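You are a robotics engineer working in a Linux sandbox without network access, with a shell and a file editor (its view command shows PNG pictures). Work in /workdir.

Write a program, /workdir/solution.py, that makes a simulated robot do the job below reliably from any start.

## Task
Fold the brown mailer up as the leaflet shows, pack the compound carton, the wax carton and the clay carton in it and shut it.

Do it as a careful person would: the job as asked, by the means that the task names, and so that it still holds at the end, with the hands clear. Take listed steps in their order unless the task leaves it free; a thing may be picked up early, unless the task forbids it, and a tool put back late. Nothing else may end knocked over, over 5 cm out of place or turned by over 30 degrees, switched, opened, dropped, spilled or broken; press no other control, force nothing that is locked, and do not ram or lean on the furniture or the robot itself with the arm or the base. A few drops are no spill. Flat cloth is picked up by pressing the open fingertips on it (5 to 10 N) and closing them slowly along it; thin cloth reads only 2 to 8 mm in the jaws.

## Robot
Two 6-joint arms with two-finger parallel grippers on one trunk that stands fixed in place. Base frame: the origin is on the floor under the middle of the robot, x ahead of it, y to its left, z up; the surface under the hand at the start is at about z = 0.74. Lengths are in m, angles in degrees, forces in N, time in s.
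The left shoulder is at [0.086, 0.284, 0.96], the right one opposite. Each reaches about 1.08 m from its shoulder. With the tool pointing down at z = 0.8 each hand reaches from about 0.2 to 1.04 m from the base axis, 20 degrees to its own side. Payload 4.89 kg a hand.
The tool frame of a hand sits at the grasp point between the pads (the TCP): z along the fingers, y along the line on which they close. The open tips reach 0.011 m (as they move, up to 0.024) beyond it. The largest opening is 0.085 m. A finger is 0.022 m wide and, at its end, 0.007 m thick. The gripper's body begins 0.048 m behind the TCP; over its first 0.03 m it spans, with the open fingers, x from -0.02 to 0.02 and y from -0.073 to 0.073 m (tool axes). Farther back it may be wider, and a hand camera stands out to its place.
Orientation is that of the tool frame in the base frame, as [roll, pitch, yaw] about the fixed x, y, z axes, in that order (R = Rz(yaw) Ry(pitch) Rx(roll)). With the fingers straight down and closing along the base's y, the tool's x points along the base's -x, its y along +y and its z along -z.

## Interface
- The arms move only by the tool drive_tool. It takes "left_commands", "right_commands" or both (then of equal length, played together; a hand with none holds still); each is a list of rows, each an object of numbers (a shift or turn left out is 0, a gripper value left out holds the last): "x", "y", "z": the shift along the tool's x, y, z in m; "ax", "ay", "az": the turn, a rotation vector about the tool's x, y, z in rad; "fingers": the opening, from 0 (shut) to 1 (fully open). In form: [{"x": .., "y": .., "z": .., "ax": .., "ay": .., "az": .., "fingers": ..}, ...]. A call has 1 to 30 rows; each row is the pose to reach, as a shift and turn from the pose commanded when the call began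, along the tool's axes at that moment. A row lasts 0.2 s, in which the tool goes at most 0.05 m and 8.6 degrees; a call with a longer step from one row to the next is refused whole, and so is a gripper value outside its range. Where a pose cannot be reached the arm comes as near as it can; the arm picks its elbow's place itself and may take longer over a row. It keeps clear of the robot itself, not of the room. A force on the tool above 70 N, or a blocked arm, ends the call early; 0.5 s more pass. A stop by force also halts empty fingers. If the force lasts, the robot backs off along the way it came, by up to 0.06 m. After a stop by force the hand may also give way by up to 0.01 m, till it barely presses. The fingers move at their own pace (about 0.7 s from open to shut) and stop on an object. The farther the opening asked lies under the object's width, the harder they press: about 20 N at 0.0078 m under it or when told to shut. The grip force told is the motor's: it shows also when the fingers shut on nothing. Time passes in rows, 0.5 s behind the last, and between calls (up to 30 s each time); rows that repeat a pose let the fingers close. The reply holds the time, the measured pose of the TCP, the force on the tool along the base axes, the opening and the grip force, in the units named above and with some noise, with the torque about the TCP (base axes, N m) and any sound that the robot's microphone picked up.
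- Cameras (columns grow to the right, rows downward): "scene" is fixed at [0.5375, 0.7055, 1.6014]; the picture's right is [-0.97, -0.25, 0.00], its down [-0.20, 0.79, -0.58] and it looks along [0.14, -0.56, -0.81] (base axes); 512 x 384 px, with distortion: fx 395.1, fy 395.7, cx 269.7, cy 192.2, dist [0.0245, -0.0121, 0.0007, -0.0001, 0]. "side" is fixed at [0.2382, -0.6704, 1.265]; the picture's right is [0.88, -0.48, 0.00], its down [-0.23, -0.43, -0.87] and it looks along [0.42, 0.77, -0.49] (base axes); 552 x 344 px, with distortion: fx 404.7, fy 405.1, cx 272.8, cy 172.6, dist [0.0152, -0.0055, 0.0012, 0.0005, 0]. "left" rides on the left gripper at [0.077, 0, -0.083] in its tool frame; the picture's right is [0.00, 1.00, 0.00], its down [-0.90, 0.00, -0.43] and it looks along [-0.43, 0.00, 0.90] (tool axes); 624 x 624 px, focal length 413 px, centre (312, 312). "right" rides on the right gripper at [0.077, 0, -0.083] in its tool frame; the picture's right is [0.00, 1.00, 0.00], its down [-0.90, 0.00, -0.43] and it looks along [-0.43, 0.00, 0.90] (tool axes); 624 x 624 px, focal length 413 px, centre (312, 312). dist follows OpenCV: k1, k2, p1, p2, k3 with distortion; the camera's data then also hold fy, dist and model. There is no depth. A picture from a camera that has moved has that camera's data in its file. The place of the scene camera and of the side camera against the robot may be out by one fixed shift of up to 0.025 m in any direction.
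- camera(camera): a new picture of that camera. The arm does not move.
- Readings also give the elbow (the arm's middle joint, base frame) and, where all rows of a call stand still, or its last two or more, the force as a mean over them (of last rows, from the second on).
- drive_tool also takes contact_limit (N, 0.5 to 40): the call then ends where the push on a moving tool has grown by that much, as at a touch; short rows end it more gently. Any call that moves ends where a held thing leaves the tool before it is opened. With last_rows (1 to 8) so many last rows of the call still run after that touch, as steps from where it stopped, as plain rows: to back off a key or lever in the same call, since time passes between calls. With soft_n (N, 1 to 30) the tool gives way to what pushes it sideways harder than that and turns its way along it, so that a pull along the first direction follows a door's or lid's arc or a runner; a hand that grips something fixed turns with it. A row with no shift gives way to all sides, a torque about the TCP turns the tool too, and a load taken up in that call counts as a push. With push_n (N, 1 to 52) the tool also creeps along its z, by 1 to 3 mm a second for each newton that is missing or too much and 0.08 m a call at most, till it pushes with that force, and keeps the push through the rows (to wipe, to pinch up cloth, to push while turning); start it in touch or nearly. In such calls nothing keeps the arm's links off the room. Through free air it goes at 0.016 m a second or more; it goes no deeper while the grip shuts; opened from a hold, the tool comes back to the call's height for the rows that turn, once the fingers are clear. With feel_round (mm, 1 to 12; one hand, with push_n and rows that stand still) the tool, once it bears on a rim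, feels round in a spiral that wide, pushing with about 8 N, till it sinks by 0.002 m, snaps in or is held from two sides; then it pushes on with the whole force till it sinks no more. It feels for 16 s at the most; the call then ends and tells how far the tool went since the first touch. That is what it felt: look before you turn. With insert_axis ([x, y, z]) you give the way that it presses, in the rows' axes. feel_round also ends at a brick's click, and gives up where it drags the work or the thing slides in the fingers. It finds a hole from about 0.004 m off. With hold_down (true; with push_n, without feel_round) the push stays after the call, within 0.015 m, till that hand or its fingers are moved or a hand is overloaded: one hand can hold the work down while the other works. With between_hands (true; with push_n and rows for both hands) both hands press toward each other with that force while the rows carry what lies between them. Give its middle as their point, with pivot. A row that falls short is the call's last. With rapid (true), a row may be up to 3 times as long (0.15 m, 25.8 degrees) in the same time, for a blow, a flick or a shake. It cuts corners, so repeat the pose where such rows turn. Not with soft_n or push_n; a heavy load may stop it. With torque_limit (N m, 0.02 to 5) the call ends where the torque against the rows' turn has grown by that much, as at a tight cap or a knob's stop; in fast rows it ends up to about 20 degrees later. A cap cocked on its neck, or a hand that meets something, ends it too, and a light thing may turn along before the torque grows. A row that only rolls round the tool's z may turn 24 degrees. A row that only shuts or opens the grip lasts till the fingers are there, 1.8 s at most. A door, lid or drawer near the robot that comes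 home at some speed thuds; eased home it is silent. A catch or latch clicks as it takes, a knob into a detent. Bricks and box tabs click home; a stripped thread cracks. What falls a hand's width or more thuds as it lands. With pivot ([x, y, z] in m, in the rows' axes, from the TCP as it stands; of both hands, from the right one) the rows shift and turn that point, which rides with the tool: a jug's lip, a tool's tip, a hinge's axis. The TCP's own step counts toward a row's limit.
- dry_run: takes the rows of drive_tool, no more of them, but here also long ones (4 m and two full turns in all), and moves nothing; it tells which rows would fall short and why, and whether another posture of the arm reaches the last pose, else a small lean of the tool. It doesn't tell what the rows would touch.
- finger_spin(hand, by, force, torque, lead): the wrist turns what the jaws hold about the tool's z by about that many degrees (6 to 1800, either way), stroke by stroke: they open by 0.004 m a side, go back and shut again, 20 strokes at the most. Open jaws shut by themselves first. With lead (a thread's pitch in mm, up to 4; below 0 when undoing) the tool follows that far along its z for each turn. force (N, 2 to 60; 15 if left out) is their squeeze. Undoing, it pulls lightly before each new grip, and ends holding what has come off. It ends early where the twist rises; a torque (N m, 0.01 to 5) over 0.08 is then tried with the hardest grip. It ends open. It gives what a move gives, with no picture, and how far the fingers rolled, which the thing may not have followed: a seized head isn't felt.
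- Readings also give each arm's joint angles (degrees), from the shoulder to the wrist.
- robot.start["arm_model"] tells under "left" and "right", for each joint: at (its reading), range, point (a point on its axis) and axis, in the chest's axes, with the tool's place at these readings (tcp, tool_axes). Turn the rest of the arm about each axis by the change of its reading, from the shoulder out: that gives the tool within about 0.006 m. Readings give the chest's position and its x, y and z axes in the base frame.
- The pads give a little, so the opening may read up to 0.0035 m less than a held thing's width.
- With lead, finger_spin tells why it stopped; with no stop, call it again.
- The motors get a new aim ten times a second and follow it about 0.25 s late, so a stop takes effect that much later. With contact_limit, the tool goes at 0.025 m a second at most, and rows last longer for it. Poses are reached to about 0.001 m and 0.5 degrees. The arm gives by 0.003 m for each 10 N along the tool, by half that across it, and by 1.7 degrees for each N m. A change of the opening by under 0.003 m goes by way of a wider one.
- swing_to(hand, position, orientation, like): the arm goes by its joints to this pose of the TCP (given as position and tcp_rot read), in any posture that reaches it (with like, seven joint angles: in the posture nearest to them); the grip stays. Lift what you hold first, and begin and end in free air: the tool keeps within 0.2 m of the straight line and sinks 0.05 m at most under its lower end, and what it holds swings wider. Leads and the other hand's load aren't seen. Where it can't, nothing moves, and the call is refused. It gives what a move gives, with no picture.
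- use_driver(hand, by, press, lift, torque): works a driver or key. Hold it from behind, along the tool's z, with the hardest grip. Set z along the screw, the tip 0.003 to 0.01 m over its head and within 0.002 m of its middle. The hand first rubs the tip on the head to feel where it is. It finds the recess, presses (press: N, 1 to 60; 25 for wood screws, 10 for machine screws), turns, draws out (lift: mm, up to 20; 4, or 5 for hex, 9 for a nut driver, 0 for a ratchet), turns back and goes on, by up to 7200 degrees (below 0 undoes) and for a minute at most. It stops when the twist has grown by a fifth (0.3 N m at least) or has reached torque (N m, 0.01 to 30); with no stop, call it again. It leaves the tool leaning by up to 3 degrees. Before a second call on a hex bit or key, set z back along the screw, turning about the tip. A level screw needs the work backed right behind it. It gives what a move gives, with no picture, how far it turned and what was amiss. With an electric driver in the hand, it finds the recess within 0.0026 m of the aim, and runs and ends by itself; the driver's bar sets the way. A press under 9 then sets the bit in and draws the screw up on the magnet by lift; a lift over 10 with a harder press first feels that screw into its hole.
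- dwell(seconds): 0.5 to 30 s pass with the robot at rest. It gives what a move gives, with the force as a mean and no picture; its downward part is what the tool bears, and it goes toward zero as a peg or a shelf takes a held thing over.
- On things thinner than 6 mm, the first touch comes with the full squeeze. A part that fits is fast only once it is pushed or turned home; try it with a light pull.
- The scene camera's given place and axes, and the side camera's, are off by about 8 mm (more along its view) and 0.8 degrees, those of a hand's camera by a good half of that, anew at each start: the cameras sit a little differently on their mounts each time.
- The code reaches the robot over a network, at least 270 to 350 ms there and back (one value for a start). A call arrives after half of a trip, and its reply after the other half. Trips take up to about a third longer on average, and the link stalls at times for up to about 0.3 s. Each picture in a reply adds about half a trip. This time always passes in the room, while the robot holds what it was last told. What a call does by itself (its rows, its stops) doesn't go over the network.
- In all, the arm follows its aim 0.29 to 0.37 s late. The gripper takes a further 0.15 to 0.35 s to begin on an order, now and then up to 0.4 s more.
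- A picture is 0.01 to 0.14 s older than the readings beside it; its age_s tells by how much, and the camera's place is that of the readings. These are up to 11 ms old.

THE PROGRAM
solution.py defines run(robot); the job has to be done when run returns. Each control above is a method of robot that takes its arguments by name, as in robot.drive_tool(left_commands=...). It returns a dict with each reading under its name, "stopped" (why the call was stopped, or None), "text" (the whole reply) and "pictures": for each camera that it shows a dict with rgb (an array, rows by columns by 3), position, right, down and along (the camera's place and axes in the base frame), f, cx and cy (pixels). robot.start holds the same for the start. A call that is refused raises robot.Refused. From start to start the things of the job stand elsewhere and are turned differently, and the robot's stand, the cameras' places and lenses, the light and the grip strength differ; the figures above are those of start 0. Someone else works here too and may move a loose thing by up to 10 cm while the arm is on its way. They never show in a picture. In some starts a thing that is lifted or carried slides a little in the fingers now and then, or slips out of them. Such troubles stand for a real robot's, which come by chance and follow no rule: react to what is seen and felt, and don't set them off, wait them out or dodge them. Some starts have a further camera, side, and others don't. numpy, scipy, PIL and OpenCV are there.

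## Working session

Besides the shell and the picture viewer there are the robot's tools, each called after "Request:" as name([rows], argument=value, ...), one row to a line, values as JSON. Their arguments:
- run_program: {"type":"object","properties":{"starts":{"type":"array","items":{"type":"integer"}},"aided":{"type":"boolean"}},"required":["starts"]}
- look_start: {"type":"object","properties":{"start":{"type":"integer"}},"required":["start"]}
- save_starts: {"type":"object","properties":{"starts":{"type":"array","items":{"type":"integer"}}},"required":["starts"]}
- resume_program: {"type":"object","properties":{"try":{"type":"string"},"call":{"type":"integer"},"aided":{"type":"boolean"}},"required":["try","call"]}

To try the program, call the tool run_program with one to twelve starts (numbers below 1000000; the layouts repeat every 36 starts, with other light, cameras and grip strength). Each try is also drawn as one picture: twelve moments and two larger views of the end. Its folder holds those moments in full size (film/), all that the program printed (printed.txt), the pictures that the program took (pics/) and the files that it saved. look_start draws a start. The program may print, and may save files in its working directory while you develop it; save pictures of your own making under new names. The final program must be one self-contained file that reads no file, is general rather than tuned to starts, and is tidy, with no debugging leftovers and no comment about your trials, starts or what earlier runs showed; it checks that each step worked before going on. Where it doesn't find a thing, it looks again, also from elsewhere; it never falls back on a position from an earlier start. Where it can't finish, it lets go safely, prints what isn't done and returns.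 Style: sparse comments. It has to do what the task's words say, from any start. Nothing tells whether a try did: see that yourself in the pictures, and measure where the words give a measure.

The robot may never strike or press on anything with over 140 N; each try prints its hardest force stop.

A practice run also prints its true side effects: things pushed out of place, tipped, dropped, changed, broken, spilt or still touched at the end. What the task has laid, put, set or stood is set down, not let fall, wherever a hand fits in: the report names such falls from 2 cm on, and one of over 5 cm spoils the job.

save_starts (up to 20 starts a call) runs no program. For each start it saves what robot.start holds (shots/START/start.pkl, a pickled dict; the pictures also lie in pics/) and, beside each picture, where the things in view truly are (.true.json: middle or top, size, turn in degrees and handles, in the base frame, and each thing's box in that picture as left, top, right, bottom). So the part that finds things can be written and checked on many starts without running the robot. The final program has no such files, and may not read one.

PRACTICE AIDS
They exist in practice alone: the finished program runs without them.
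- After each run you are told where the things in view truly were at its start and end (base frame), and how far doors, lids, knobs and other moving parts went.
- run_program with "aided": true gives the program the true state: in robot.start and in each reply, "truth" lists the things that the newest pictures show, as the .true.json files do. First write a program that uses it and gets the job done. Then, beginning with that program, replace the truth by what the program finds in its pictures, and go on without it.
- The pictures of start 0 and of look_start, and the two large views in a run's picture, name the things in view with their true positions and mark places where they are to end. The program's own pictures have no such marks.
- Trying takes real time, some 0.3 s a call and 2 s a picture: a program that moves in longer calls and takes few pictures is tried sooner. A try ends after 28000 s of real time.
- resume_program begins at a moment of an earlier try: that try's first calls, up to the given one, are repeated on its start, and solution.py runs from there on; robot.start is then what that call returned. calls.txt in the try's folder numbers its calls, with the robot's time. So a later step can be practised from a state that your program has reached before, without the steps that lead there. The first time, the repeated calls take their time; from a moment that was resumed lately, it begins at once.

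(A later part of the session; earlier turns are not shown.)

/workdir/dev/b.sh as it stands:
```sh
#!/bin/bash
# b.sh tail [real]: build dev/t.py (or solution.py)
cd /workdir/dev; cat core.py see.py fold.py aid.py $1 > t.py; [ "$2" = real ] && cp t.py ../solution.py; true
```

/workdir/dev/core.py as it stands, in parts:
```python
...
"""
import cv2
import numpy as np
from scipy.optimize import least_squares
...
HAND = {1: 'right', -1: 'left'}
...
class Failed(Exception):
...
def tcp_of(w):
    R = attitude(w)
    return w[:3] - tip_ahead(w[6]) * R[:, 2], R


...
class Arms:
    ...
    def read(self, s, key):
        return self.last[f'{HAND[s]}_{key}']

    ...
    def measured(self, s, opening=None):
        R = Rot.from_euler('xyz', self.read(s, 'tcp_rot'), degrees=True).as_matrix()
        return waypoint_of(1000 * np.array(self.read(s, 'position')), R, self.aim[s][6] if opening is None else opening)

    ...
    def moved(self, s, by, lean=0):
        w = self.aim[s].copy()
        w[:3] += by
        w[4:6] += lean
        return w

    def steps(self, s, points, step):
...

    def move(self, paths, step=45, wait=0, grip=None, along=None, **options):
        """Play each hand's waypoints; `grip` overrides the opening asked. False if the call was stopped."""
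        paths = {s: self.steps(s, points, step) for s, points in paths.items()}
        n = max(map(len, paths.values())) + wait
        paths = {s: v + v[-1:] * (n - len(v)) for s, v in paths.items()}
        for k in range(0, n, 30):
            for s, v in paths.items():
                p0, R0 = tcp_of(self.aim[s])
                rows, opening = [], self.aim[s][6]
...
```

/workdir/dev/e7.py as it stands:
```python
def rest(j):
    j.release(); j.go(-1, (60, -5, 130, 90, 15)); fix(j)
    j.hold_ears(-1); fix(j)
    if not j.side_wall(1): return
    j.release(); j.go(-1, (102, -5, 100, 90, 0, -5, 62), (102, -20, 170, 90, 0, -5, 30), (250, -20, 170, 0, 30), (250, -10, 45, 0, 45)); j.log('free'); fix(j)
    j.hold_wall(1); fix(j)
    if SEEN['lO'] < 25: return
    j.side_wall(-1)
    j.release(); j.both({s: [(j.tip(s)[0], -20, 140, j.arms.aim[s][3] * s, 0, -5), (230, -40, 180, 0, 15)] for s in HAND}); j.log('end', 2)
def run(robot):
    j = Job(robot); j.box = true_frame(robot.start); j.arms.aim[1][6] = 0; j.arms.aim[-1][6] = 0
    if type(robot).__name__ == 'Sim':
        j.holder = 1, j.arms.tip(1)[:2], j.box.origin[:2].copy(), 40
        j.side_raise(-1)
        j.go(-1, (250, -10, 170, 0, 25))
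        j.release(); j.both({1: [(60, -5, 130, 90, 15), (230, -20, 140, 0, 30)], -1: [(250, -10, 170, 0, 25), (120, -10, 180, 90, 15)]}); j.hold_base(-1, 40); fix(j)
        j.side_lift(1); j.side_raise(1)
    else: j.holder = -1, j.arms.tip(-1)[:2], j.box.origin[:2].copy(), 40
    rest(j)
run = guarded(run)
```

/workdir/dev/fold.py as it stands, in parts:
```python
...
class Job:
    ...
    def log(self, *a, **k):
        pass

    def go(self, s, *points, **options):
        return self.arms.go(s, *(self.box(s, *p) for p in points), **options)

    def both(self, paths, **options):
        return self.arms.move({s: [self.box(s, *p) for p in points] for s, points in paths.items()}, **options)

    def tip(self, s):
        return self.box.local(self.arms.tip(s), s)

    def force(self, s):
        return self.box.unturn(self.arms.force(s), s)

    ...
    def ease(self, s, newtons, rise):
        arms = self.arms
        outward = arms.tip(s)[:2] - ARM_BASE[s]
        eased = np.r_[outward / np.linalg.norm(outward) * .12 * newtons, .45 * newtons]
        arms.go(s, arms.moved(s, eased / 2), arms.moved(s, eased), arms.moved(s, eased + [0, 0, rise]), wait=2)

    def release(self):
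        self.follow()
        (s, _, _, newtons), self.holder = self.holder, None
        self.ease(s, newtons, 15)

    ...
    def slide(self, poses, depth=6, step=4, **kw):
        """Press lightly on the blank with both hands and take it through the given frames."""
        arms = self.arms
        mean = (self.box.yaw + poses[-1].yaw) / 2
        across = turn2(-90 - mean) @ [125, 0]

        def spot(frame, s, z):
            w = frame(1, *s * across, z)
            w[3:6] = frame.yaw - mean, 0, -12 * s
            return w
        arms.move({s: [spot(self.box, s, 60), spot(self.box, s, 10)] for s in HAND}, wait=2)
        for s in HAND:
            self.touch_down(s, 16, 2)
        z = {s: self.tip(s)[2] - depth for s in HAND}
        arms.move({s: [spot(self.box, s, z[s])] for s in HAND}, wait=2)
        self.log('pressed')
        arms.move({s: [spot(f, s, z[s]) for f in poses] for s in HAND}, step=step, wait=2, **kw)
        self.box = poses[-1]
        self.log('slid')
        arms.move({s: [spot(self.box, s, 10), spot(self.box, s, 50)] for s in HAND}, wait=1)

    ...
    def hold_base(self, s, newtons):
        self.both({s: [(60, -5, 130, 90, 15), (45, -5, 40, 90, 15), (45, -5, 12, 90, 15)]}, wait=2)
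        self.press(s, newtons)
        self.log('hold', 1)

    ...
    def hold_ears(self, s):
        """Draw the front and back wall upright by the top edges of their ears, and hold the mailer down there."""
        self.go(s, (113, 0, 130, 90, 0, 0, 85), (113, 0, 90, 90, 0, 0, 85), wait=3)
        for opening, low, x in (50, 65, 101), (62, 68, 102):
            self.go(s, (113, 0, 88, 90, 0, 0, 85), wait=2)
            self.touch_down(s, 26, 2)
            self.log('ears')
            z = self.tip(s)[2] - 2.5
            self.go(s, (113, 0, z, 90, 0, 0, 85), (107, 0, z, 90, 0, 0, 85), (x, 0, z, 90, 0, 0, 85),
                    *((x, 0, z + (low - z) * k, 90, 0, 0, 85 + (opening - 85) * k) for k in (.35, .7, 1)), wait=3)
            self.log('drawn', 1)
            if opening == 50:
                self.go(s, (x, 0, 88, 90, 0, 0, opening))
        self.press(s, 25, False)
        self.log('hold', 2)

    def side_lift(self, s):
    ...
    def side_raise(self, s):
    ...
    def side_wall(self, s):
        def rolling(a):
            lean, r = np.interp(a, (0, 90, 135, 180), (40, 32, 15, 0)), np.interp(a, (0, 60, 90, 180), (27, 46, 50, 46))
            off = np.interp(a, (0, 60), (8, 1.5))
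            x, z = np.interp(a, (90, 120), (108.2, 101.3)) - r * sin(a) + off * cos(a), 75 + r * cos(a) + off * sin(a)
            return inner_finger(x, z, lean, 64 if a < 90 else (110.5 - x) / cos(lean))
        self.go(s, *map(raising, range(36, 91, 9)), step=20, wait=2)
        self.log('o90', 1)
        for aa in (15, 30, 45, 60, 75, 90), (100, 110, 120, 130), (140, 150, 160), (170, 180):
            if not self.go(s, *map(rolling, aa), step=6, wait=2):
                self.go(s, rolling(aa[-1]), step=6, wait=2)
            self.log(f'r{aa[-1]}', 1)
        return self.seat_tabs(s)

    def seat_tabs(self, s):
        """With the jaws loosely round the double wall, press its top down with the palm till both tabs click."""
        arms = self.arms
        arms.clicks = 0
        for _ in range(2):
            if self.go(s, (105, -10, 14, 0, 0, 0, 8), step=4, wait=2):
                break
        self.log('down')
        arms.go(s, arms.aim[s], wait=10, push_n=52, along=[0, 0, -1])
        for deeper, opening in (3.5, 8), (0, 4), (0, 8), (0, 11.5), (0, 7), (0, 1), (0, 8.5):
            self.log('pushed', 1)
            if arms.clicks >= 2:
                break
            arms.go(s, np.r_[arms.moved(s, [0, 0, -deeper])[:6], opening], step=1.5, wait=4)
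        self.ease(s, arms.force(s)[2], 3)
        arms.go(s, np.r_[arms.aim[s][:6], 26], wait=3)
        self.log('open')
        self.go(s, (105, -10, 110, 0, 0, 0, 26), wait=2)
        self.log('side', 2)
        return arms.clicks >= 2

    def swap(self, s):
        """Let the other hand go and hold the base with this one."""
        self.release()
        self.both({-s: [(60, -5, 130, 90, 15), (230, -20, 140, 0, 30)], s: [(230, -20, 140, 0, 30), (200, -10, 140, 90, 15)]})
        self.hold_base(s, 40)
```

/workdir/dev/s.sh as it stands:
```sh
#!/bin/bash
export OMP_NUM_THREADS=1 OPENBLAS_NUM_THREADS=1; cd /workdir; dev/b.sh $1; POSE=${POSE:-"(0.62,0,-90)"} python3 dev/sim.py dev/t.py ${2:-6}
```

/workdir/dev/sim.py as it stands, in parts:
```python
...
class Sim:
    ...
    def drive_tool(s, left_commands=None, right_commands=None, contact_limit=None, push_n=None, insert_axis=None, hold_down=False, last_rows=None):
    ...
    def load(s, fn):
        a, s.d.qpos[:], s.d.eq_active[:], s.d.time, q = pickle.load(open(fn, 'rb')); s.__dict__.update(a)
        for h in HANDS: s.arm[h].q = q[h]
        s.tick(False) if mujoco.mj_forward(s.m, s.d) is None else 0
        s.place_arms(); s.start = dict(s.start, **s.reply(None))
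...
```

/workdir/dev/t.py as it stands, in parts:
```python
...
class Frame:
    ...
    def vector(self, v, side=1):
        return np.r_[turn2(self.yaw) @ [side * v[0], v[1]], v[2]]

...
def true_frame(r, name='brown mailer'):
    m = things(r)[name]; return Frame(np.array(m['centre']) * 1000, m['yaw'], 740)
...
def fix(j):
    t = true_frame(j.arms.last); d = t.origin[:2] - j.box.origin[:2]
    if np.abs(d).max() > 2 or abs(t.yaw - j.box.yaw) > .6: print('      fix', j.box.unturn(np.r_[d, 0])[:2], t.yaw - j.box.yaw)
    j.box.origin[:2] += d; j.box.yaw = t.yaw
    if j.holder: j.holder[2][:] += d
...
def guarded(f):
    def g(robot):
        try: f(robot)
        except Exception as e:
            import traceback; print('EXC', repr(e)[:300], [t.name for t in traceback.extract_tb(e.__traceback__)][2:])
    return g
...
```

Request:
resume_program(try="015_start6", call=98, aided=true)

```text
start 6: the program ran to its end; ended at 357 s after 31 calls; force stops 0; side effects: parcel left front ear is still touched; parcel left back ear is still touched; picture: runs/017_start6/film.png
truly, at the start (base frame, m): brown mailer middle [0.666, 0.009, 0.741], turned -92.0 degrees; compound carton middle [0.612, 0.415, 0.749], turned 87.0 degrees; brown mailer inside top [0.67, 0.009, 0.743], turned -92.0 degrees; wax carton middle [0.636, -0.318, 0.748], turned -4.0 degrees; clay carton middle [0.819, -0.308, 0.748], turned -60.0 degrees; brown mailer left inner wall middle [0.673, 0.236, 0.741], turned to 0.0 degrees (shut 90.0, open 0.0); brown mailer left wall top middle [0.671, 0.196, 0.741], turned to 0.0 degrees (shut 90.0, open 0.0); brown mailer right inner wall middle [0.659, -0.218, 0.741], turned to 0.0 degrees (shut 90.0, open 0.0); brown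 mailer left outer wall middle [0.67, 0.155, 0.741], turned to 0.0 degrees (shut 90.0, open 0.0); brown mailer right wall top middle [0.66, -0.178, 0.741], turned to 0.0 degrees (shut 90.0, open 0.0); brown mailer left back ear middle [0.775, 0.142, 0.741], turned to 0.0 degrees (shut 90.0, open 0.0); brown mailer right outer wall middle [0.662, -0.137, 0.741], turned to 0.0 degrees (shut 90.0, open 0.0); brown mailer left front ear middle [0.565, 0.148, 0.741], turned to -0.0 degrees (shut 90.0, open 0.0); brown mailer right front ear middle [0.557, -0.124, 0.741], turned to -0.0 degrees (shut 90.0, open 0.0); brown mailer left lid wing middle [0.882, 0.128, 0.741], turned to 0.0 degrees (shut 90.0, open 0.0); brown mailer right back ear middle [0.767, -0.13, 0.741], turned to 0.0 degrees (shut 90.0, open 0.0)
truly, at the end (base frame, m): brown mailer middle [0.635, 0.004, 0.742], turned -90.0 degrees; compound carton middle [0.612, 0.415, 0.749], turned 87.0 degrees; brown mailer inside top [0.639, 0.004, 0.743], turned -90.0 degrees; wax carton middle [0.638, -0.313, 0.748], turned -3.0 degrees; clay carton middle [0.819, -0.308, 0.748], turned -60.0 degrees; brown mailer right wall top middle [0.635, -0.101, 0.819], turned to 62.6 degrees (shut 90.0, open 0.0); brown mailer left front ear middle [0.598, 0.114, 0.777], turned to 79.9 degrees (shut 90.0, open 0.0); brown mailer left back ear middle [0.672, 0.107, 0.777], turned to 93.0 degrees (shut 90.0, open 0.0); brown mailer right lid wing middle [0.703, -0.122, 0.886], turned to -1.5 degrees (shut 90.0, open 0.0); brown mailer right inner wall middle [0.635, -0.094, 0.784], turned to 111.2 degrees (shut 90.0, open 0.0); brown mailer left outer wall middle [0.636, 0.149, 0.745], turned to 5.2 degrees (shut 90.0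, open 0.0); brown mailer right outer wall middle [0.635, -0.105, 0.78], turned to 90.1 degrees (shut 90.0, open 0.0); brown mailer left lid wing middle [0.703, 0.129, 0.885], turned to -0.4 degrees (shut 90.0, open 0.0); brown mailer right front ear middle [0.598, -0.101, 0.778], turned to 89.7 degrees (shut 90.0, open 0.0); brown mailer right back ear middle [0.672, -0.102, 0.778], turned to 89.7 degrees (shut 90.0, open 0.0); brown mailer left wall top middle [0.636, 0.19, 0.748], turned to 1.0 degrees (shut 90.0, open 0.0)
truly, parts that move: brown mailer left inner wall turns from 90 (shut) to 0 (open) degrees: 0 at the start, 0 to 59.5 on the way, 33.1 at the end; brown mailer left wall top turns from 90 (shut) to 0 (open) degrees: 0 at the start, 0 to 9.5 on the way, 1 at the end; brown mailer right inner wall turns from 90 (shut) to 0 (open) degrees: 0 at the start, -0.1 to 137.7 on the way, 111.2 at the end; brown mailer left outer wall turns from 90 (shut) to 0 (open) degrees: 0 at the start, 0 to 93.1 on the way, 5.2 at the end; brown mailer right wall top turns from 90 (shut) to 0 (open) degrees: 0 at the start, 0 to 69.3 on the way, 62.6 at the end; brown mailer left back ear turns from 90 (shut) to 0 (open) degrees: 0 at the start, 0 to 98.8 on the way, 93 at the end; brown mailer right outer wall turns from 90 (shut) to 0 (open) degrees: 0 at the start, 0 to 92.5 on the way, 90.1 at the end; brown mailer left front ear turns from 90 (shut) to 0 (open) degrees: -0 at the start, -0 to 99.8 on the way, 79.9 at the end
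  286 ears     l(-112 -1 80.2) f(-0.7 -0.4 0.9) g85.1 r(240 -8 59.5) f(-1.3 0.7 -0.3) | F73 B70 lfe81 lbe79 lO44 rO45 lT1 rT3 lI34 rI33 | off [0. 0.] 0
  294 drawn    l(-101 -0 68.2) f(-0.1 -0.1 5.5) g51.2 r(240 -8 59.6) f(0.0 -0.1 0.3) | F91 B88 lfe95 lbe93 rO39 | off [0. 0.] 0
  300 ears     l(-113 -0 78.3) f(-0.2 -0.4 0.8) g85.2 r(240 -8 59.5) f(0.4 0.6 -0.3) | F82 B79 lfe81 lbe79 | off [0. 0.] 0
  308 drawn    l(-101 -1 72.2) f(-0.7 -2.5 10.9) g63.6 r(240 -8 59.7) f(-0.0 0.2 -0.2) | F90 B90 lfe82 lbe97 lO19 rO37 lI33 | off [0. 0.] 0
  311 hold     l(-101 -1 68.9) f(0.4 -3.1 24.6) g66.3 r(241 -7 59.9) f(-0.1 0.0 -0.4) | F92 B92 lfe81 lbe96 lO0 | off [1. 1.] 0
  314 o90      r(140 -11 81.7) f(0.5 0.7 0.8) g64.2 | rfe89 rbe89 rO76 rT7 rI45 rW-2 | off [0. 0.] 0
  319 r90      r(85 -8 61.3) f(2.6 -0.3 4.1) g65.4 | rfe90 rbe90 rO88 rT13 rI87 | off [0. 0.] 0
  321 r130     r(86 -9 38.8) f(1.1 0.6 2.6) g50.0 | F91 lO5 rO90 rT12 rI118 | off [0. 0.] 0
  326 r160     r(96 -9 31.5) f(-4.0 2.6 3.8) g28.2 | lO6 rT18 rI137 | off [0. 0.] 0 STOP stopped in row 3 (right hand): the held thing left the tool;
  327 r180     r(103 -10 29.8) f(-9.9 1.0 0.3) g17.2 | lbe94 rT39 rI131 | off [ 2. -0.] 0
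  329 down     r(105 -9 16.8) f(-1.9 -0.0 9.1) g12.2 | rT52 rI124 | off [ 2. -0.] 0
  332 pushed   r(106 -8 7.9) f(1.2 -6.7 34.8) g11.5 | lfe80 lbe93 rT69 rI109 | off [ 2. -0.] 0 STOP stopped in row 11 (right hand): the held thing left the tool
  335 pushed   r(106 -8 7.8) f(0.0 -3.5 11.9) g11.5 |  | off [ 2. -0.] 0
  337 pushed   r(107 -8 8.0) f(3.3 -5.5 12.0) g9.7 | rT68 rI112 | off [ 2. -0.] 0
  340 pushed   r(107 -8 8.0) f(2.4 -2.9 11.0) g9.7 |  | off [ 2. -0.] 0
  343 pushed   r(107 -8 8.8) f(-0.4 1.2 1.6) g12.0 | rT66 rI113 | off [ 2. -0.] 0
  345 pushed   r(107 -8 8.8) f(-1.3 -1.3 2.3) g9.3 | rI114 | off [2. 1.] 0
  348 pushed   r(107 -8 8.9) f(3.2 -6.3 13.8) g9.3 |  | off [2. 1.] 0
  355 open     r(104 -6 11.2) f(-0.5 0.3 0.2) g26.5 | lO5 rT65 rI113 | off [1. 1.] 0
  357 side     r(106 -8 111.0) f(-0.1 -0.4 0.4) g26.5 | rT63 rI112 | off [1. 1.] 0
```

```bash
cd /workdir/dev; python3 - <<'E'
s=open('fold.py').read()
a=s.index("        for _ in range(2):\n            if self.go(s, (105, -10, 14"); b=s.index("        self.ease(s, arms.force(s)[2], 3)")
s=s[:a]+'''        self.go(s, (105, -10, 14, 0, 0, 0, 8), step=4, wait=2)
        self.log('down')
        for opening in 8, 4, 8, 11.5, 7, 1, 8.5:
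            arms.go(s, np.r_[arms.aim[s][:6], opening], wait=9, push_n=52, along=[0, 0, -1])
            self.log('pushed', 1)
            if arms.clicks < 2:
                arms.go(s, arms.moved(s, [0, 0, -4]), step=1.5, wait=3)
                self.log('more', 1)
            if arms.clicks >= 2:
                break
'''+s[b:]
s=s.replace('''            if not self.go(s, *map(rolling, aa), step=6, wait=2):
                self.go(s, rolling(aa[-1]), step=6, wait=2)
''','''            self.go(s, *map(rolling, aa), step=6, wait=2)
''')
a=s.index("            z = self.tip(s)[2] - 2.5"); b=s.index("            self.log('drawn', 1)")
s=s[:a]+'''            z = self.tip(s)[2] - 3
            self.go(s, *((113 - inward, 0, z + (low - z) * k, 90, 0, 0, 85 + (opening - 85) * k) for k, inward in ((0, 0), (.4, 0), (.55, 6), (.7, 12), (1, 12))), wait=3)
'''+s[b:]
s=s.replace("for opening, low, x in (50, 65, 101), (62, 68, 102):","for opening, low in (50, 65), (62, 68):").replace("self.go(s, (x, 0, 88, 90, 0, 0, opening))","self.go(s, (101, 0, 88, 90, 0, 0, opening))")
open('fold.py','w').write(s)
s=open('core.py').read()
a=s.index("    def move(self"); b=s.index("    def go(self, s, *points")
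s=s[:a]+'''    def move(self, paths, step=45, wait=0, grip=None, along=None, carrying=False, **options):
        """Play each hand's waypoints; `grip` overrides the opening asked. False if the call was stopped."""
        paths = {s: self.steps(s, points, step) for s, points in paths.items()}
        n = max(map(len, paths.values())) + wait
        paths = {s: v + v[-1:] * (n - len(v)) for s, v in paths.items()}
        k = 0
        while k < n:
            for s, v in paths.items():
                p0, R0 = tcp_of(self.aim[s])
                rows = []
                for w in v[k:k + 30]:
                    p, R = tcp_of(w)
                    values = np.r_[R0.T @ (p - p0) / 1000, Rot.from_matrix(R0.T @ R).as_rotvec()]
                    rows.append(dict(zip(('x', 'y', 'z', 'ax', 'ay', 'az'), values.round(7).tolist())))
                    opening = w[6] if grip is None else grip
                    if abs(opening - self.asked[s]) >= 3.2 or opening == 0 < self.asked[s]:
                        self.asked[s] = opening
                        rows[-1]['fingers'] = float(np.clip(opening / 85, 0, 1))
                options[HAND[s] + '_commands'] = rows
                if along is not None:
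                    options['insert_axis'] = (R0.T @ along).tolist()
                self.aim[s] = v[k:k + 30][-1]
            self.last = self.robot.drive_tool(**options)
            stopped = self.last['stopped']
            self.clicks += str(self.last.get('heard')).count('click')
            if not stopped and 'push_n' not in options and any(np.linalg.norm(self.tip(s) - self.aim[s][:3]) > 25 for s in paths):
                self.aim = {s: self.measured(s) for s in HAND}
                raise Failed('an arm fell short')
            for s in HAND if stopped else paths:
                at_rest = wait and k + 30 >= n and np.linalg.norm(self.force(s)) < 1.2
                if stopped or at_rest or 'push_n' in options:
                    self.aim[s] = self.measured(s)
            if not stopped:
                k += 30
            elif 'left the tool' in stopped and not carrying:
                row = re.search(r'row (\\d+)', stopped)
                k += max(1, int(row[1]) - 1 if row else 1)
                self.asked.update({s: -9 for s in paths})
            else:
                self.asked.update({s: -9 for s in paths})
                return False
        return True

'''+s[b:]
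s=s.replace("import cv2\n","import re\n\nimport cv2\n")
s=s.replace("for s in HAND}\n\n    def read","for s in HAND}\n        self.asked = {s: self.aim[s][6] for s in HAND}\n\n    def read")
open('core.py','w').write(s)
E
grep -n "asked" core.py
```

```text
85:        self.asked = {s: self.aim[s][6] for s in HAND}
124:        """Play each hand's waypoints; `grip` overrides the opening asked. False if the call was stopped."""
138:                    if abs(opening - self.asked[s]) >= 3.2 or opening == 0 < self.asked[s]:
139:                        self.asked[s] = opening
160:                self.asked.update({s: -9 for s in paths})
162:                self.asked.update({s: -9 for s in paths})
```

```bash
cd /workdir/dev; python3 - <<'E'
s=open('core.py').read()
s=s.replace('''                    opening = w[6] if grip is None else grip
                    if abs(opening - self.asked[s]) >= 3.2 or opening == 0 < self.asked[s]:
''','''                    opening, final = (w[6], v[-1][6]) if grip is None else (grip, grip)
                    change, left = abs(opening - self.asked[s]), abs(opening - final)
                    if min(change, left) >= 3.2 or left < .01 and change > .7:
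''')
s=s.replace('''            if not stopped:
                k += 30
            elif 'left the tool' in stopped and not carrying:
                row = re.search(r'row (\\d+)', stopped)
                k += max(1, int(row[1]) - 1 if row else 1)
                self.asked.update({s: -9 for s in paths})
            else:
                self.asked.update({s: -9 for s in paths})
                return False
''','''            if not stopped:
                k += 30
                continue
            self.asked.update({s: -9 for s in paths if any('fingers' in row for row in options[HAND[s] + '_commands'])})
            if carrying or 'left the tool' not in stopped:
                return False
            row = re.search(r'row (\\d+)', stopped)
            k += max(1, int(row[1]) - 1 if row else 1)
''')
open('core.py','w').write(s)
s=open('e7.py').read()
s=s.replace("j.arms.aim[-1][6] = 0\n","j.arms.aim[-1][6] = 0; j.arms.asked = {1: 0, -1: 0}\n")
open('e7.py','w').write(s)
E
POSE="(0.65,0,-90)" LOAD=ears SAVE=side ./s.sh e7.py | cut -c1-150 | grep -E "drawn|hold|down|more|pushed|side|end|EXC"; ./b.sh e7.py real
```

```text
  179 hold     l(-45 -5 5.2) f(0.9 0.9 40.0) r(230 -20 140.1) f(0.0 0.0 0.0) | rbe84 lO43 lT0 lI32 | off [ 0. -0.] 0  T 
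  211 drawn    l(-99 1 72.8) f(1.4 -3.5 23.7) g49.5 r(241 -10 60.0) f(0.0 0.0 0.0) | F88 B84 lfe107 lbe102 | off [0. 1.] -1  T l:leftfrontear=9 l:left
  216 drawn    l(-101 1 71.5) f(-1.4 -0.9 11.2) g63.5 r(241 -10 60.0) f(0.0 0.0 0.0) | F92 B92 Lid-4 lfe110 rfe89 lbe106 rbe89 | off [0. 1.] -1  T l:l
  219 hold     l(-101 1 70.9) f(0.1 1.0 25.0) g64.5 r(241 -9 60.0) f(0.0 0.0 0.0) | lfe109 lbe105 | off [0. 2.] -1  T l:leftfrontear=14 l*:lid=1 l:lef
  231 down     r(105 -9 15.1) f(0.9 0.3 3.8) g10.0 | Lid-2 lbe101 rT41 rI136 rW-1 | off [0. 0.] 0  T l:leftfrontear=13 l*:lid=0 l:leftbackear=13 r:rig
  233 pushed   r(104 -7 6.3) f(7.4 -6.9 52.0) g11.5 | B91 lfe106 rO89 rT84 lI30 rI95 rW0 | off [0. 0.] 1 heard=click, click  T l:leftfrontear=13 l*:li
  237 side     r(105 -10 110.0) f(0.0 0.0 0.0) g26.1 | rI89 | off [0. 1.] 1  T l:leftfrontear=12 l*:lid=0 l:leftbackear=13
  248 hold     l(-249 -8 45.0) f(0.0 0.0 0.0) r(105 0 78.0) f(-0.3 0.8 24.9) g64.8 | B90 lbe87 rT82 rI88 | off [-1.  1.] 0  T r*:lid=1 r:rightwalltop=
  260 down     l(-105 -10 15.0) f(-0.9 0.4 3.3) g10.0 | B89 lT42 lI136 | off [-1.  0.] 0  T l:leftouterwall=5 l:leftinnerwall=3 r:rightwalltop=6
  263 pushed   l(-104 -7 5.5) f(-6.2 -6.9 52.0) g11.3 | F91 lO90 lT91 rT89 lI89 | off [0. 0.] 0 heard=click, click  T l:leftouterwall=10 l:leftinnerwa
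  266 side     l(-105 -10 110.1) f(0.0 0.0 -0.0) g26.1 | rI89 | off [0. 1.] 0  T r:rightwalltop=4
  271 end      | F89 rT85 | off [0. 1.] 0  T r:rightwalltop=4
```

Request:
resume_program(try="015_start6", call=98, aided=true)

```text
start 6: the program ran to its end; ended at 409 s after 53 calls; force stops 0; side effects: none; picture: runs/018_start6/film.png
truly, at the start (base frame, m): brown mailer middle [0.666, 0.009, 0.741], turned -92.0 degrees; compound carton middle [0.612, 0.415, 0.749], turned 87.0 degrees; brown mailer inside top [0.67, 0.009, 0.743], turned -92.0 degrees; wax carton middle [0.636, -0.318, 0.748], turned -4.0 degrees; clay carton middle [0.819, -0.308, 0.748], turned -60.0 degrees; brown mailer left inner wall middle [0.673, 0.236, 0.741], turned to 0.0 degrees (shut 90.0, open 0.0); brown mailer left wall top middle [0.671, 0.196, 0.741], turned to 0.0 degrees (shut 90.0, open 0.0); brown mailer right inner wall middle [0.659, -0.218, 0.741], turned to 0.0 degrees (shut 90.0, open 0.0); brown mailer left outer wall middle [0.67, 0.155, 0.741], turned to 0.0 degrees (shut 90.0, open 0.0); brown mailer right wall top middle [0.66, -0.178, 0.741], turned to 0.0 degrees (shut 90.0, open 0.0); brown mailer left back ear middle [0.775, 0.142, 0.741], turned to 0.0 degrees (shut 90.0, open 0.0); brown mailer right outer wall middle [0.662, -0.137, 0.741], turned to 0.0 degrees (shut 90.0, open 0.0); brown mailer left front ear middle [0.565, 0.148, 0.741], turned to -0.0 degrees (shut 90.0, open 0.0); brown mailer right front ear middle [0.557, -0.124, 0.741], turned to -0.0 degrees (shut 90.0, open 0.0); brown mailer left lid wing middle [0.882, 0.128, 0.741], turned to 0.0 degrees (shut 90.0, open 0.0); brown mailer right back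 ear middle [0.767, -0.13, 0.741], turned to 0.0 degrees (shut 90.0, open 0.0)
truly, at the end (base frame, m): brown mailer middle [0.647, 0.006, 0.741], turned -92.0 degrees; compound carton middle [0.612, 0.415, 0.749], turned 87.0 degrees; brown mailer inside top [0.651, 0.006, 0.743], turned -92.0 degrees; wax carton middle [0.638, -0.313, 0.748], turned -3.0 degrees; clay carton middle [0.819, -0.308, 0.748], turned -60.0 degrees; brown mailer right lid wing middle [0.716, -0.122, 0.885], turned to -1.4 degrees (shut 90.0, open 0.0); brown mailer left lid wing middle [0.726, 0.128, 0.885], turned to -0.1 degrees (shut 90.0, open 0.0); brown mailer left wall top middle [0.651, 0.111, 0.816], turned to 93.0 degrees (shut 90.0, open 0.0); brown mailer right wall top middle [0.642, -0.099, 0.816], turned to 92.3 degrees (shut 90.0, open 0.0); brown mailer left front ear middle [0.614, 0.113, 0.777], turned to 89.6 degrees (shut 90.0, open 0.0); brown mailer right front ear middle [0.605, -0.097, 0.777], turned to 89.6 degrees (shut 90.0, open 0.0); brown mailer left outer wall middle [0.651, 0.114, 0.779], turned to 89.7 degrees (shut 90.0, open 0.0); brown mailer right outer wall middle [0.642, -0.102, 0.779], turned to 89.6 degrees (shut 90.0, open 0.0); brown mailer left inner wall middle [0.651, 0.107, 0.779], turned to 86.5 degrees (shut 90.0, open 0.0); brown mailer right inner wall middle [0.643, -0.095, 0.779], turned to 87.2 degrees (shut 90.0, open 0.0); brown mailer right back ear middle [0.681, -0.101, 0.779], turned to 89.6 degrees (shut 90.0, open 0.0)
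truly, parts that move: brown mailer left inner wall turns from 90 (shut) to 0 (open) degrees: 0 at the start, 0 to 137.8 on the way, 86.5 at the end; brown mailer left wall top turns from 90 (shut) to 0 (open) degrees: 0 at the start, 0 to 94 on the way, 93 at the end; brown mailer right inner wall turns from 90 (shut) to 0 (open) degrees: 0 at the start, 0 to 137.4 on the way, 87.2 at the end; brown mailer left outer wall turns from 90 (shut) to 0 (open) degrees: 0 at the start, 0 to 90.4 on the way, 89.7 at the end; brown mailer right wall top turns from 90 (shut) to 0 (open) degrees: 0 at the start, 0 to 94 on the way, 92.3 at the end; brown mailer left back ear turns from 90 (shut) to 0 (open) degrees: 0 at the start, 0 to 96.6 on the way, 89.6 at the end; brown mailer right outer wall turns from 90 (shut) to 0 (open) degrees: 0 at the start, 0 to 90.5 on the way, 89.6 at the end; brown mailer left front ear turns from 90 (shut) to 0 (open) degrees: -0 at the start, -0 to 101.6 on the way, 89.6 at the end
.7) f(-1.6 -1.3 8.4) g62.2 r(240 -8 59.5) f(-0.1 -0.2 0.1) | F92 B90 lfe102 lbe96 lO40 rO36 | off [0. 0.] 0
  310 hold     l(-100 0 69.4) f(1.6 -5.3 24.4) g65.5 r(241 -6 59.6) f(-0.1 0.0 -0.3) | B92 lbe97 | off [0. 2.] 0
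      fix [0.2 2.5] 0.0
  314 o90      r(138 -10 81.9) f(0.9 0.8 1.1) g64.3 | rfe89 lbe96 rbe89 rO76 rT7 rI46 | off [0. 0.] 0
  320 r90      r(84 -10 60.9) f(-0.8 0.4 1.2) g61.7 | lfe101 rfe90 rbe90 rO90 rT10 rI89 | off [0. 0.] 0
  323 r130     r(86 -11 39.0) f(0.0 0.6 3.1) g49.3 | rT14 rI117 | off [0. 1.] 0
  325 r160     r(96 -10 32.0) f(-3.5 -0.7 4.0) g27.2 | rT18 rI137 | off [0. 1.] 0
  328 r180     r(104 -10 30.6) f(8.7 -0.2 3.7) g15.7 | lfe96 lbe92 rT43 rI128 | off [3. 1.] 0
  330 down     r(106 -9 22.6) f(13.7 -2.5 20.7) g12.3 | rT51 rI125 | off [3. 1.] 0
  333 pushed   r(105 -8 7.3) f(15.2 -5.3 40.0) g11.0 | lfe97 rT70 rI109 | off [2. 1.] 0
  337 more     r(106 -7 7.9) f(3.5 -1.9 16.2) g10.2 | rT69 rI110 | off [2. 2.] 0
  340 pushed   r(106 -5 7.5) f(8.4 -10.7 51.6) g9.5 | lfe98 lbe93 rT70 | off [1. 2.] 0
  342 more     r(105 -4 7.3) f(6.2 -9.2 59.1) g9.4 | lfe99 lbe94 rT71 | off [0. 2.] 0
  345 pushed   r(105 -3 5.2) f(4.1 -4.5 51.8) g9.4 | lbe95 rT94 rI87 | off [-1.  2.] 0 heard=click, click
  352 open     r(102 3 30.3) f(-0.4 -0.3 -0.1) g25.9 | F91 lfe98 lbe88 rT92 | off [ 1. 10.] -1 tilt5
  354 side     r(105 -9 110.1) f(-0.0 -0.3 0.6) g25.9 | lbe87 rW-1 | off [ 1. 10.] -1 tilt4
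  362 free     l(-252 -10 44.7) f(-0.3 -0.4 0.4) r(106 -9 109.9) f(-0.7 -0.5 -0.2) g25.9 |  | off [-0. 12.] -2
      fix [-0.4 11.6] -2.0
  372 hold     l(-250 -29 44.8) f(0.2 -0.1 0.1) r(105 -1 76.8) f(-0.4 -0.6 25.1) g65.7 |  | off [0. 1.] 0
  375 o90      l(-139 -11 81.6) f(-0.6 0.3 1.1) g63.9 | lfe89 lbe89 lO79 lT4 lI42 | off [0. 0.] 0
  380 r90      l(-84 -10 61.1) f(0.0 0.6 1.6) g62.4 | lfe90 lbe90 lO89 lT12 lI86 | off [0. 0.] 0
  383 r130     l(-88 -11 38.4) f(0.2 0.7 1.5) g49.8 | lO88 lT10 lI122 | off [0. 0.] 0
  386 r160     l(-97 -10 32.3) f(4.2 0.3 4.3) g27.2 | lO90 lT18 lI138 | off [0. 0.] 0
  388 r180     l(-103 -10 28.7) f(6.4 0.8 -0.0) g12.8 | lT49 lI126 | off [0. 0.] 0
  390 down     l(-105 -10 14.1) f(2.4 0.2 1.8) g9.5 | lT58 lI121 | off [0. 0.] 0
  393 pushed   l(-105 -9 5.3) f(-1.4 -8.5 37.3) g9.1 | lT94 lI87 | off [0. 0.] 0 heard=click, click
  398 open     l(-104 -7 6.1) f(-1.5 -7.7 11.3) g26.2 | lT93 lI86 | off [-0.  1.] 0
  401 side     l(-104 -8 87.0) f(0.1 -0.3 0.1) g26.2 |  | off [-0.  1.] 0
  409 end      |  | off [-1.  1.] 0
```

```bash
cd /workdir/dev
python3 - <<'E'
s=open('fold.py').read()
a=s.index("        return self.seat_tabs(s)"); b=s.index("    def swap(self, s):")
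s=s[:a]+'''        other = self.holder[0]
        if self.arms.aim[other][6] < 20:
            self.arms.go(other, np.r_[self.arms.aim[other][:6], 26], wait=2)
        self.release()
        self.go(other, (104, -10, 105, self.spin(other), 0, 0, 40), (110, -25, 160, self.spin(other), 0, -5, 20))
        return self.seat_tabs(s)

    def spin(self, s):
        return s * (self.arms.aim[s][3] - self.box.yaw - 90)

    def seat_tabs(self, s):
        """With the jaws loosely round the double wall, press its top down with the palm till both tabs click."""
        arms = self.arms
        arms.clicks = 0
        self.go(s, (105, -10, 14, 0, 0, 0, 7.5), step=4, wait=2)
        self.log('down')
        for opening in 7.5, 4, 8, 11.5, 7, 1, 8.5:
            arms.go(s, np.r_[arms.aim[s][:6], opening], wait=9, push_n=52, along=[0, 0, -1])
            self.log('pushed', 1)
            if arms.clicks < 2:
                arms.go(s, arms.moved(s, [0, 0, -4]), step=1.5, wait=3)
                self.log('more', 1)
            if arms.clicks >= 2:
                break
        arms.go(s, arms.aim[s], wait=6, push_n=25, along=[0, 0, -1], hold_down=True)
        self.box.origin += self.box.vector((self.tip(s)[0] - 105, 0, 0), s)
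        self.holder = s, arms.tip(s)[:2], self.box.origin[:2].copy(), 25
        self.log('seated', 2)
        return arms.clicks >= 2

'''+s[b:]
open('fold.py','w').write(s)
E
cat > e7.py <<'E'
def rest(j):
    j.release(); j.go(-1, (60, -5, 130, 90, 15)); fix(j)
    j.hold_ears(-1); fix(j)
    if not j.side_wall(1): return
    j.go(-1, (250, -20, 170, 0, 30), (250, -10, 45, 0, 45)); j.log('free')
    j.side_wall(-1)
    j.arms.go(-1, np.r_[j.arms.aim[-1][:6], 26], wait=2); j.release(); j.go(-1, (105, -10, 110, 0, 0, 0, 26))
    j.both({s: [(230, -40, 180, 0, 15)] for s in HAND}, wait=1); j.log('end', 2)
def run(robot):
    j = Job(robot); j.box = true_frame(robot.start); j.arms.aim[1][6] = 0; j.arms.aim[-1][6] = 0; j.arms.asked = {1: 0, -1: 0}
    if type(robot).__name__ == 'Sim':
        j.holder = 1, j.arms.tip(1)[:2], j.box.origin[:2].copy(), 40
        j.side_raise(-1)
        j.go(-1, (250, -10, 170, 0, 25))
        j.release(); j.both({1: [(60, -5, 130, 90, 15), (230, -20, 140, 0, 30)], -1: [(250, -10, 170, 0, 25), (120, -10, 180, 90, 15)]}); j.hold_base(-1, 40); fix(j)
        j.side_lift(1); j.side_raise(1)
    else: j.holder = -1, j.arms.tip(-1)[:2], j.box.origin[:2].copy(), 40
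    rest(j)
run = guarded(run)
E
POSE="(0.65,0,-90)" LOAD=ears SAVE=side ./s.sh e7.py | cut -c1-190 | tail -22
python3 - <<'E'
import json
for t in json.load(open('/workdir/shots/6/pics/000_scene.true.json'))['things']:
    if 'carton' in t['name']: print(t)
E
```

```text
      fix [0.3 1.6] -1.0
  221 o90      r(139 -10 81.5) f(0.8 -0.1 0.4) g64.3 | Lid-3 rfe90 rbe90 rO81 rT3 rI36 | off [0. 0.] 0  T l:leftfrontear=14 l*:lid=1 l:leftbackear=12 r*:rightinnerwall=0 r:rightinnerwall=1
  225 r90      r(86 -9 61.7) f(5.0 -0.3 5.2) g63.8 | lbe104 lO42 rO85 rT12 rI89 | off [0. 0.] 0  T l:leftfrontear=14 l*:lid=1 l:leftbackear=12 r:rightinnerwall=3 r:rightouterwall=4
  227 r130     r(87 -10 39.3) f(1.7 0.1 4.2) g51.1 | rO86 rT11 rI121 | off [-1.  0.] 0  T l:leftfrontear=14 l*:lid=1 l:leftbackear=12 r:rightouterwall=6 r:rightinnerwall=3
  228 r160     r(96 -10 30.1) f(-3.3 0.2 1.0) g27.9 | lfe108 lbe103 rO90 rT12 rI144 rW-2 | off [0. 0.] 0  T l:leftfrontear=14 l*:lid=1 l:leftbackear=12 r:rightouterwall=10 r:rightinnerwall=1
  229 r180     r(104 -10 28.2) f(-4.2 0.1 -1.9) g12.4 | lfe107 lbe102 rO91 rT35 rI139 | off [0. 0.] 0  T l:leftfrontear=13 l*:lid=0 l:leftbackear=12 r:rightouterwall=5 r:rightinnerwall=6
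  233 down     r(106 -9 15.9) f(3.8 0.4 6.3) g10.4 | F91 B91 Lid0 lfe89 lbe88 rT41 lI30 rI136 rW0 | off [1. 0.] 0  T l:leftfrontear=12 l*:lid=1 l:leftbackear=12 r:rightouterwall=5 r:rightinn
      !! 233.0 right hand body geom 1 touches right wall top 2.5N
  235 pushed   r(104 -7 5.5) f(6.5 -6.5 52.0) g11.3 | F86 B89 lfe88 lbe86 rO90 rT91 rI89 | off [0. 2.] 0 heard=click, click  T r:rightouterwall=10 r:rightinnerwall=2 r*:rightwalltop=22
  237 seated   | B88 lbe85 rT90 rI90 | off [-0.  2.] 0  T r:rightouterwall=7 r*:rightwalltop=18 r:rightinnerwall=0
  240 free     l(-250 -10 45.0) f(0.1 -0.3 -0.1) |  | off [-1.  1.] 0  T r:rightouterwall=4 r*:rightwalltop=7 r:rightinnerwall=1
  243 o90      l(-139 -10 81.5) f(-0.8 -0.1 0.2) g64.3 | B87 lfe89 lbe89 lO82 lT2 lI35 | off [-1.  1.] 0  T r:rightouterwall=2 r*:rightwalltop=7 r:rightinnerwall=1 l*:leftinnerwall=0 l:lefti
  246 r90      l(-84 -10 60.8) f(-0.6 0.0 2.6) g62.4 | B86 lfe90 lbe90 lO90 lT13 lI85 | off [-1.  1.] 0  T l:leftinnerwall=2 r:rightouterwall=2 r*:rightwalltop=7 r:rightinnerwall=1
  248 r130     l(-87 -10 38.6) f(-0.3 0.1 2.3) g50.2 | lT10 lI121 | off [-1.  1.] 0  T l:leftinnerwall=1 r:rightouterwall=2 r*:rightwalltop=7 r:rightinnerwall=1 l:leftouterwall=3
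  250 r160     l(-96 -10 30.4) f(1.5 0.2 1.9) g28.3 | lT13 lI142 | off [-1.  1.] 0  T l:leftouterwall=3 l:leftinnerwall=2 r:rightouterwall=2 r*:rightwalltop=6 r:rightinnerwall=1
  251 r180     l(-104 -10 28.4) f(4.3 0.2 -1.6) g13.0 | F87 B87 lO91 lT32 lI141 | off [-2.  1.] 0  T l:leftouterwall=7 l:leftinnerwall=8 r:rightouterwall=2 r*:rightwalltop=6 r:rightinnerwall
  255 down     l(-105 -9 15.0) f(-1.8 0.6 3.6) g9.8 | F89 B89 rO89 lT40 rT85 lI138 rI89 | off [-0.  2.] 0  T l:leftouterwall=7 l:leftinnerwall=4 r*:rightwalltop=8 r:rightinnerwall=0
      !! 255.6 left hand body geom 1 touches left wall top 4.3N
  258 pushed   l(-104 -7 5.5) f(-6.1 -6.6 52.0) g11.1 | lO90 lT91 lI89 | off [1. 4.] 0 heard=click, click  T l:leftouterwall=10 l:leftinnerwall=2 l*:leftwalltop=21
  259 seated   | lT90 lI90 | off [0. 4.] 0  T l:leftouterwall=7 l*:leftwalltop=18 l:leftinnerwall=0
  264 end      | lO89 lT85 lI89 | off [-1.  3.] 0  T l:leftouterwall=1 l*:leftwalltop=7
robot 264s, real 13s, calls 58, fmax 53
{'name': 'compound carton', 'centre': [0.612, 0.415, 0.749], 'size': [0.115, 0.036, 0.018], 'yaw': 87.0, 'tilt': 0, 'foot_top_z': [0.74, 0.758], 'box': [205, 110, 220, 140]}
{'name': 'wax carton', 'centre': [0.636, -0.318, 0.748], 'size': [0.075, 0.05, 0.017], 'yaw': -4.0, 'tilt': 0, 'foot_top_z': [0.74, 0.757], 'box': [245, 340, 281, 369]}
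{'name': 'clay carton', 'centre': [0.819, -0.308, 0.748], 'size': [0.085, 0.045, 0.016], 'yaw': -60.0, 'tilt': 0, 'foot_top_z': [0.74, 0.756], 'box': [319, 311, 360, 354]}
```

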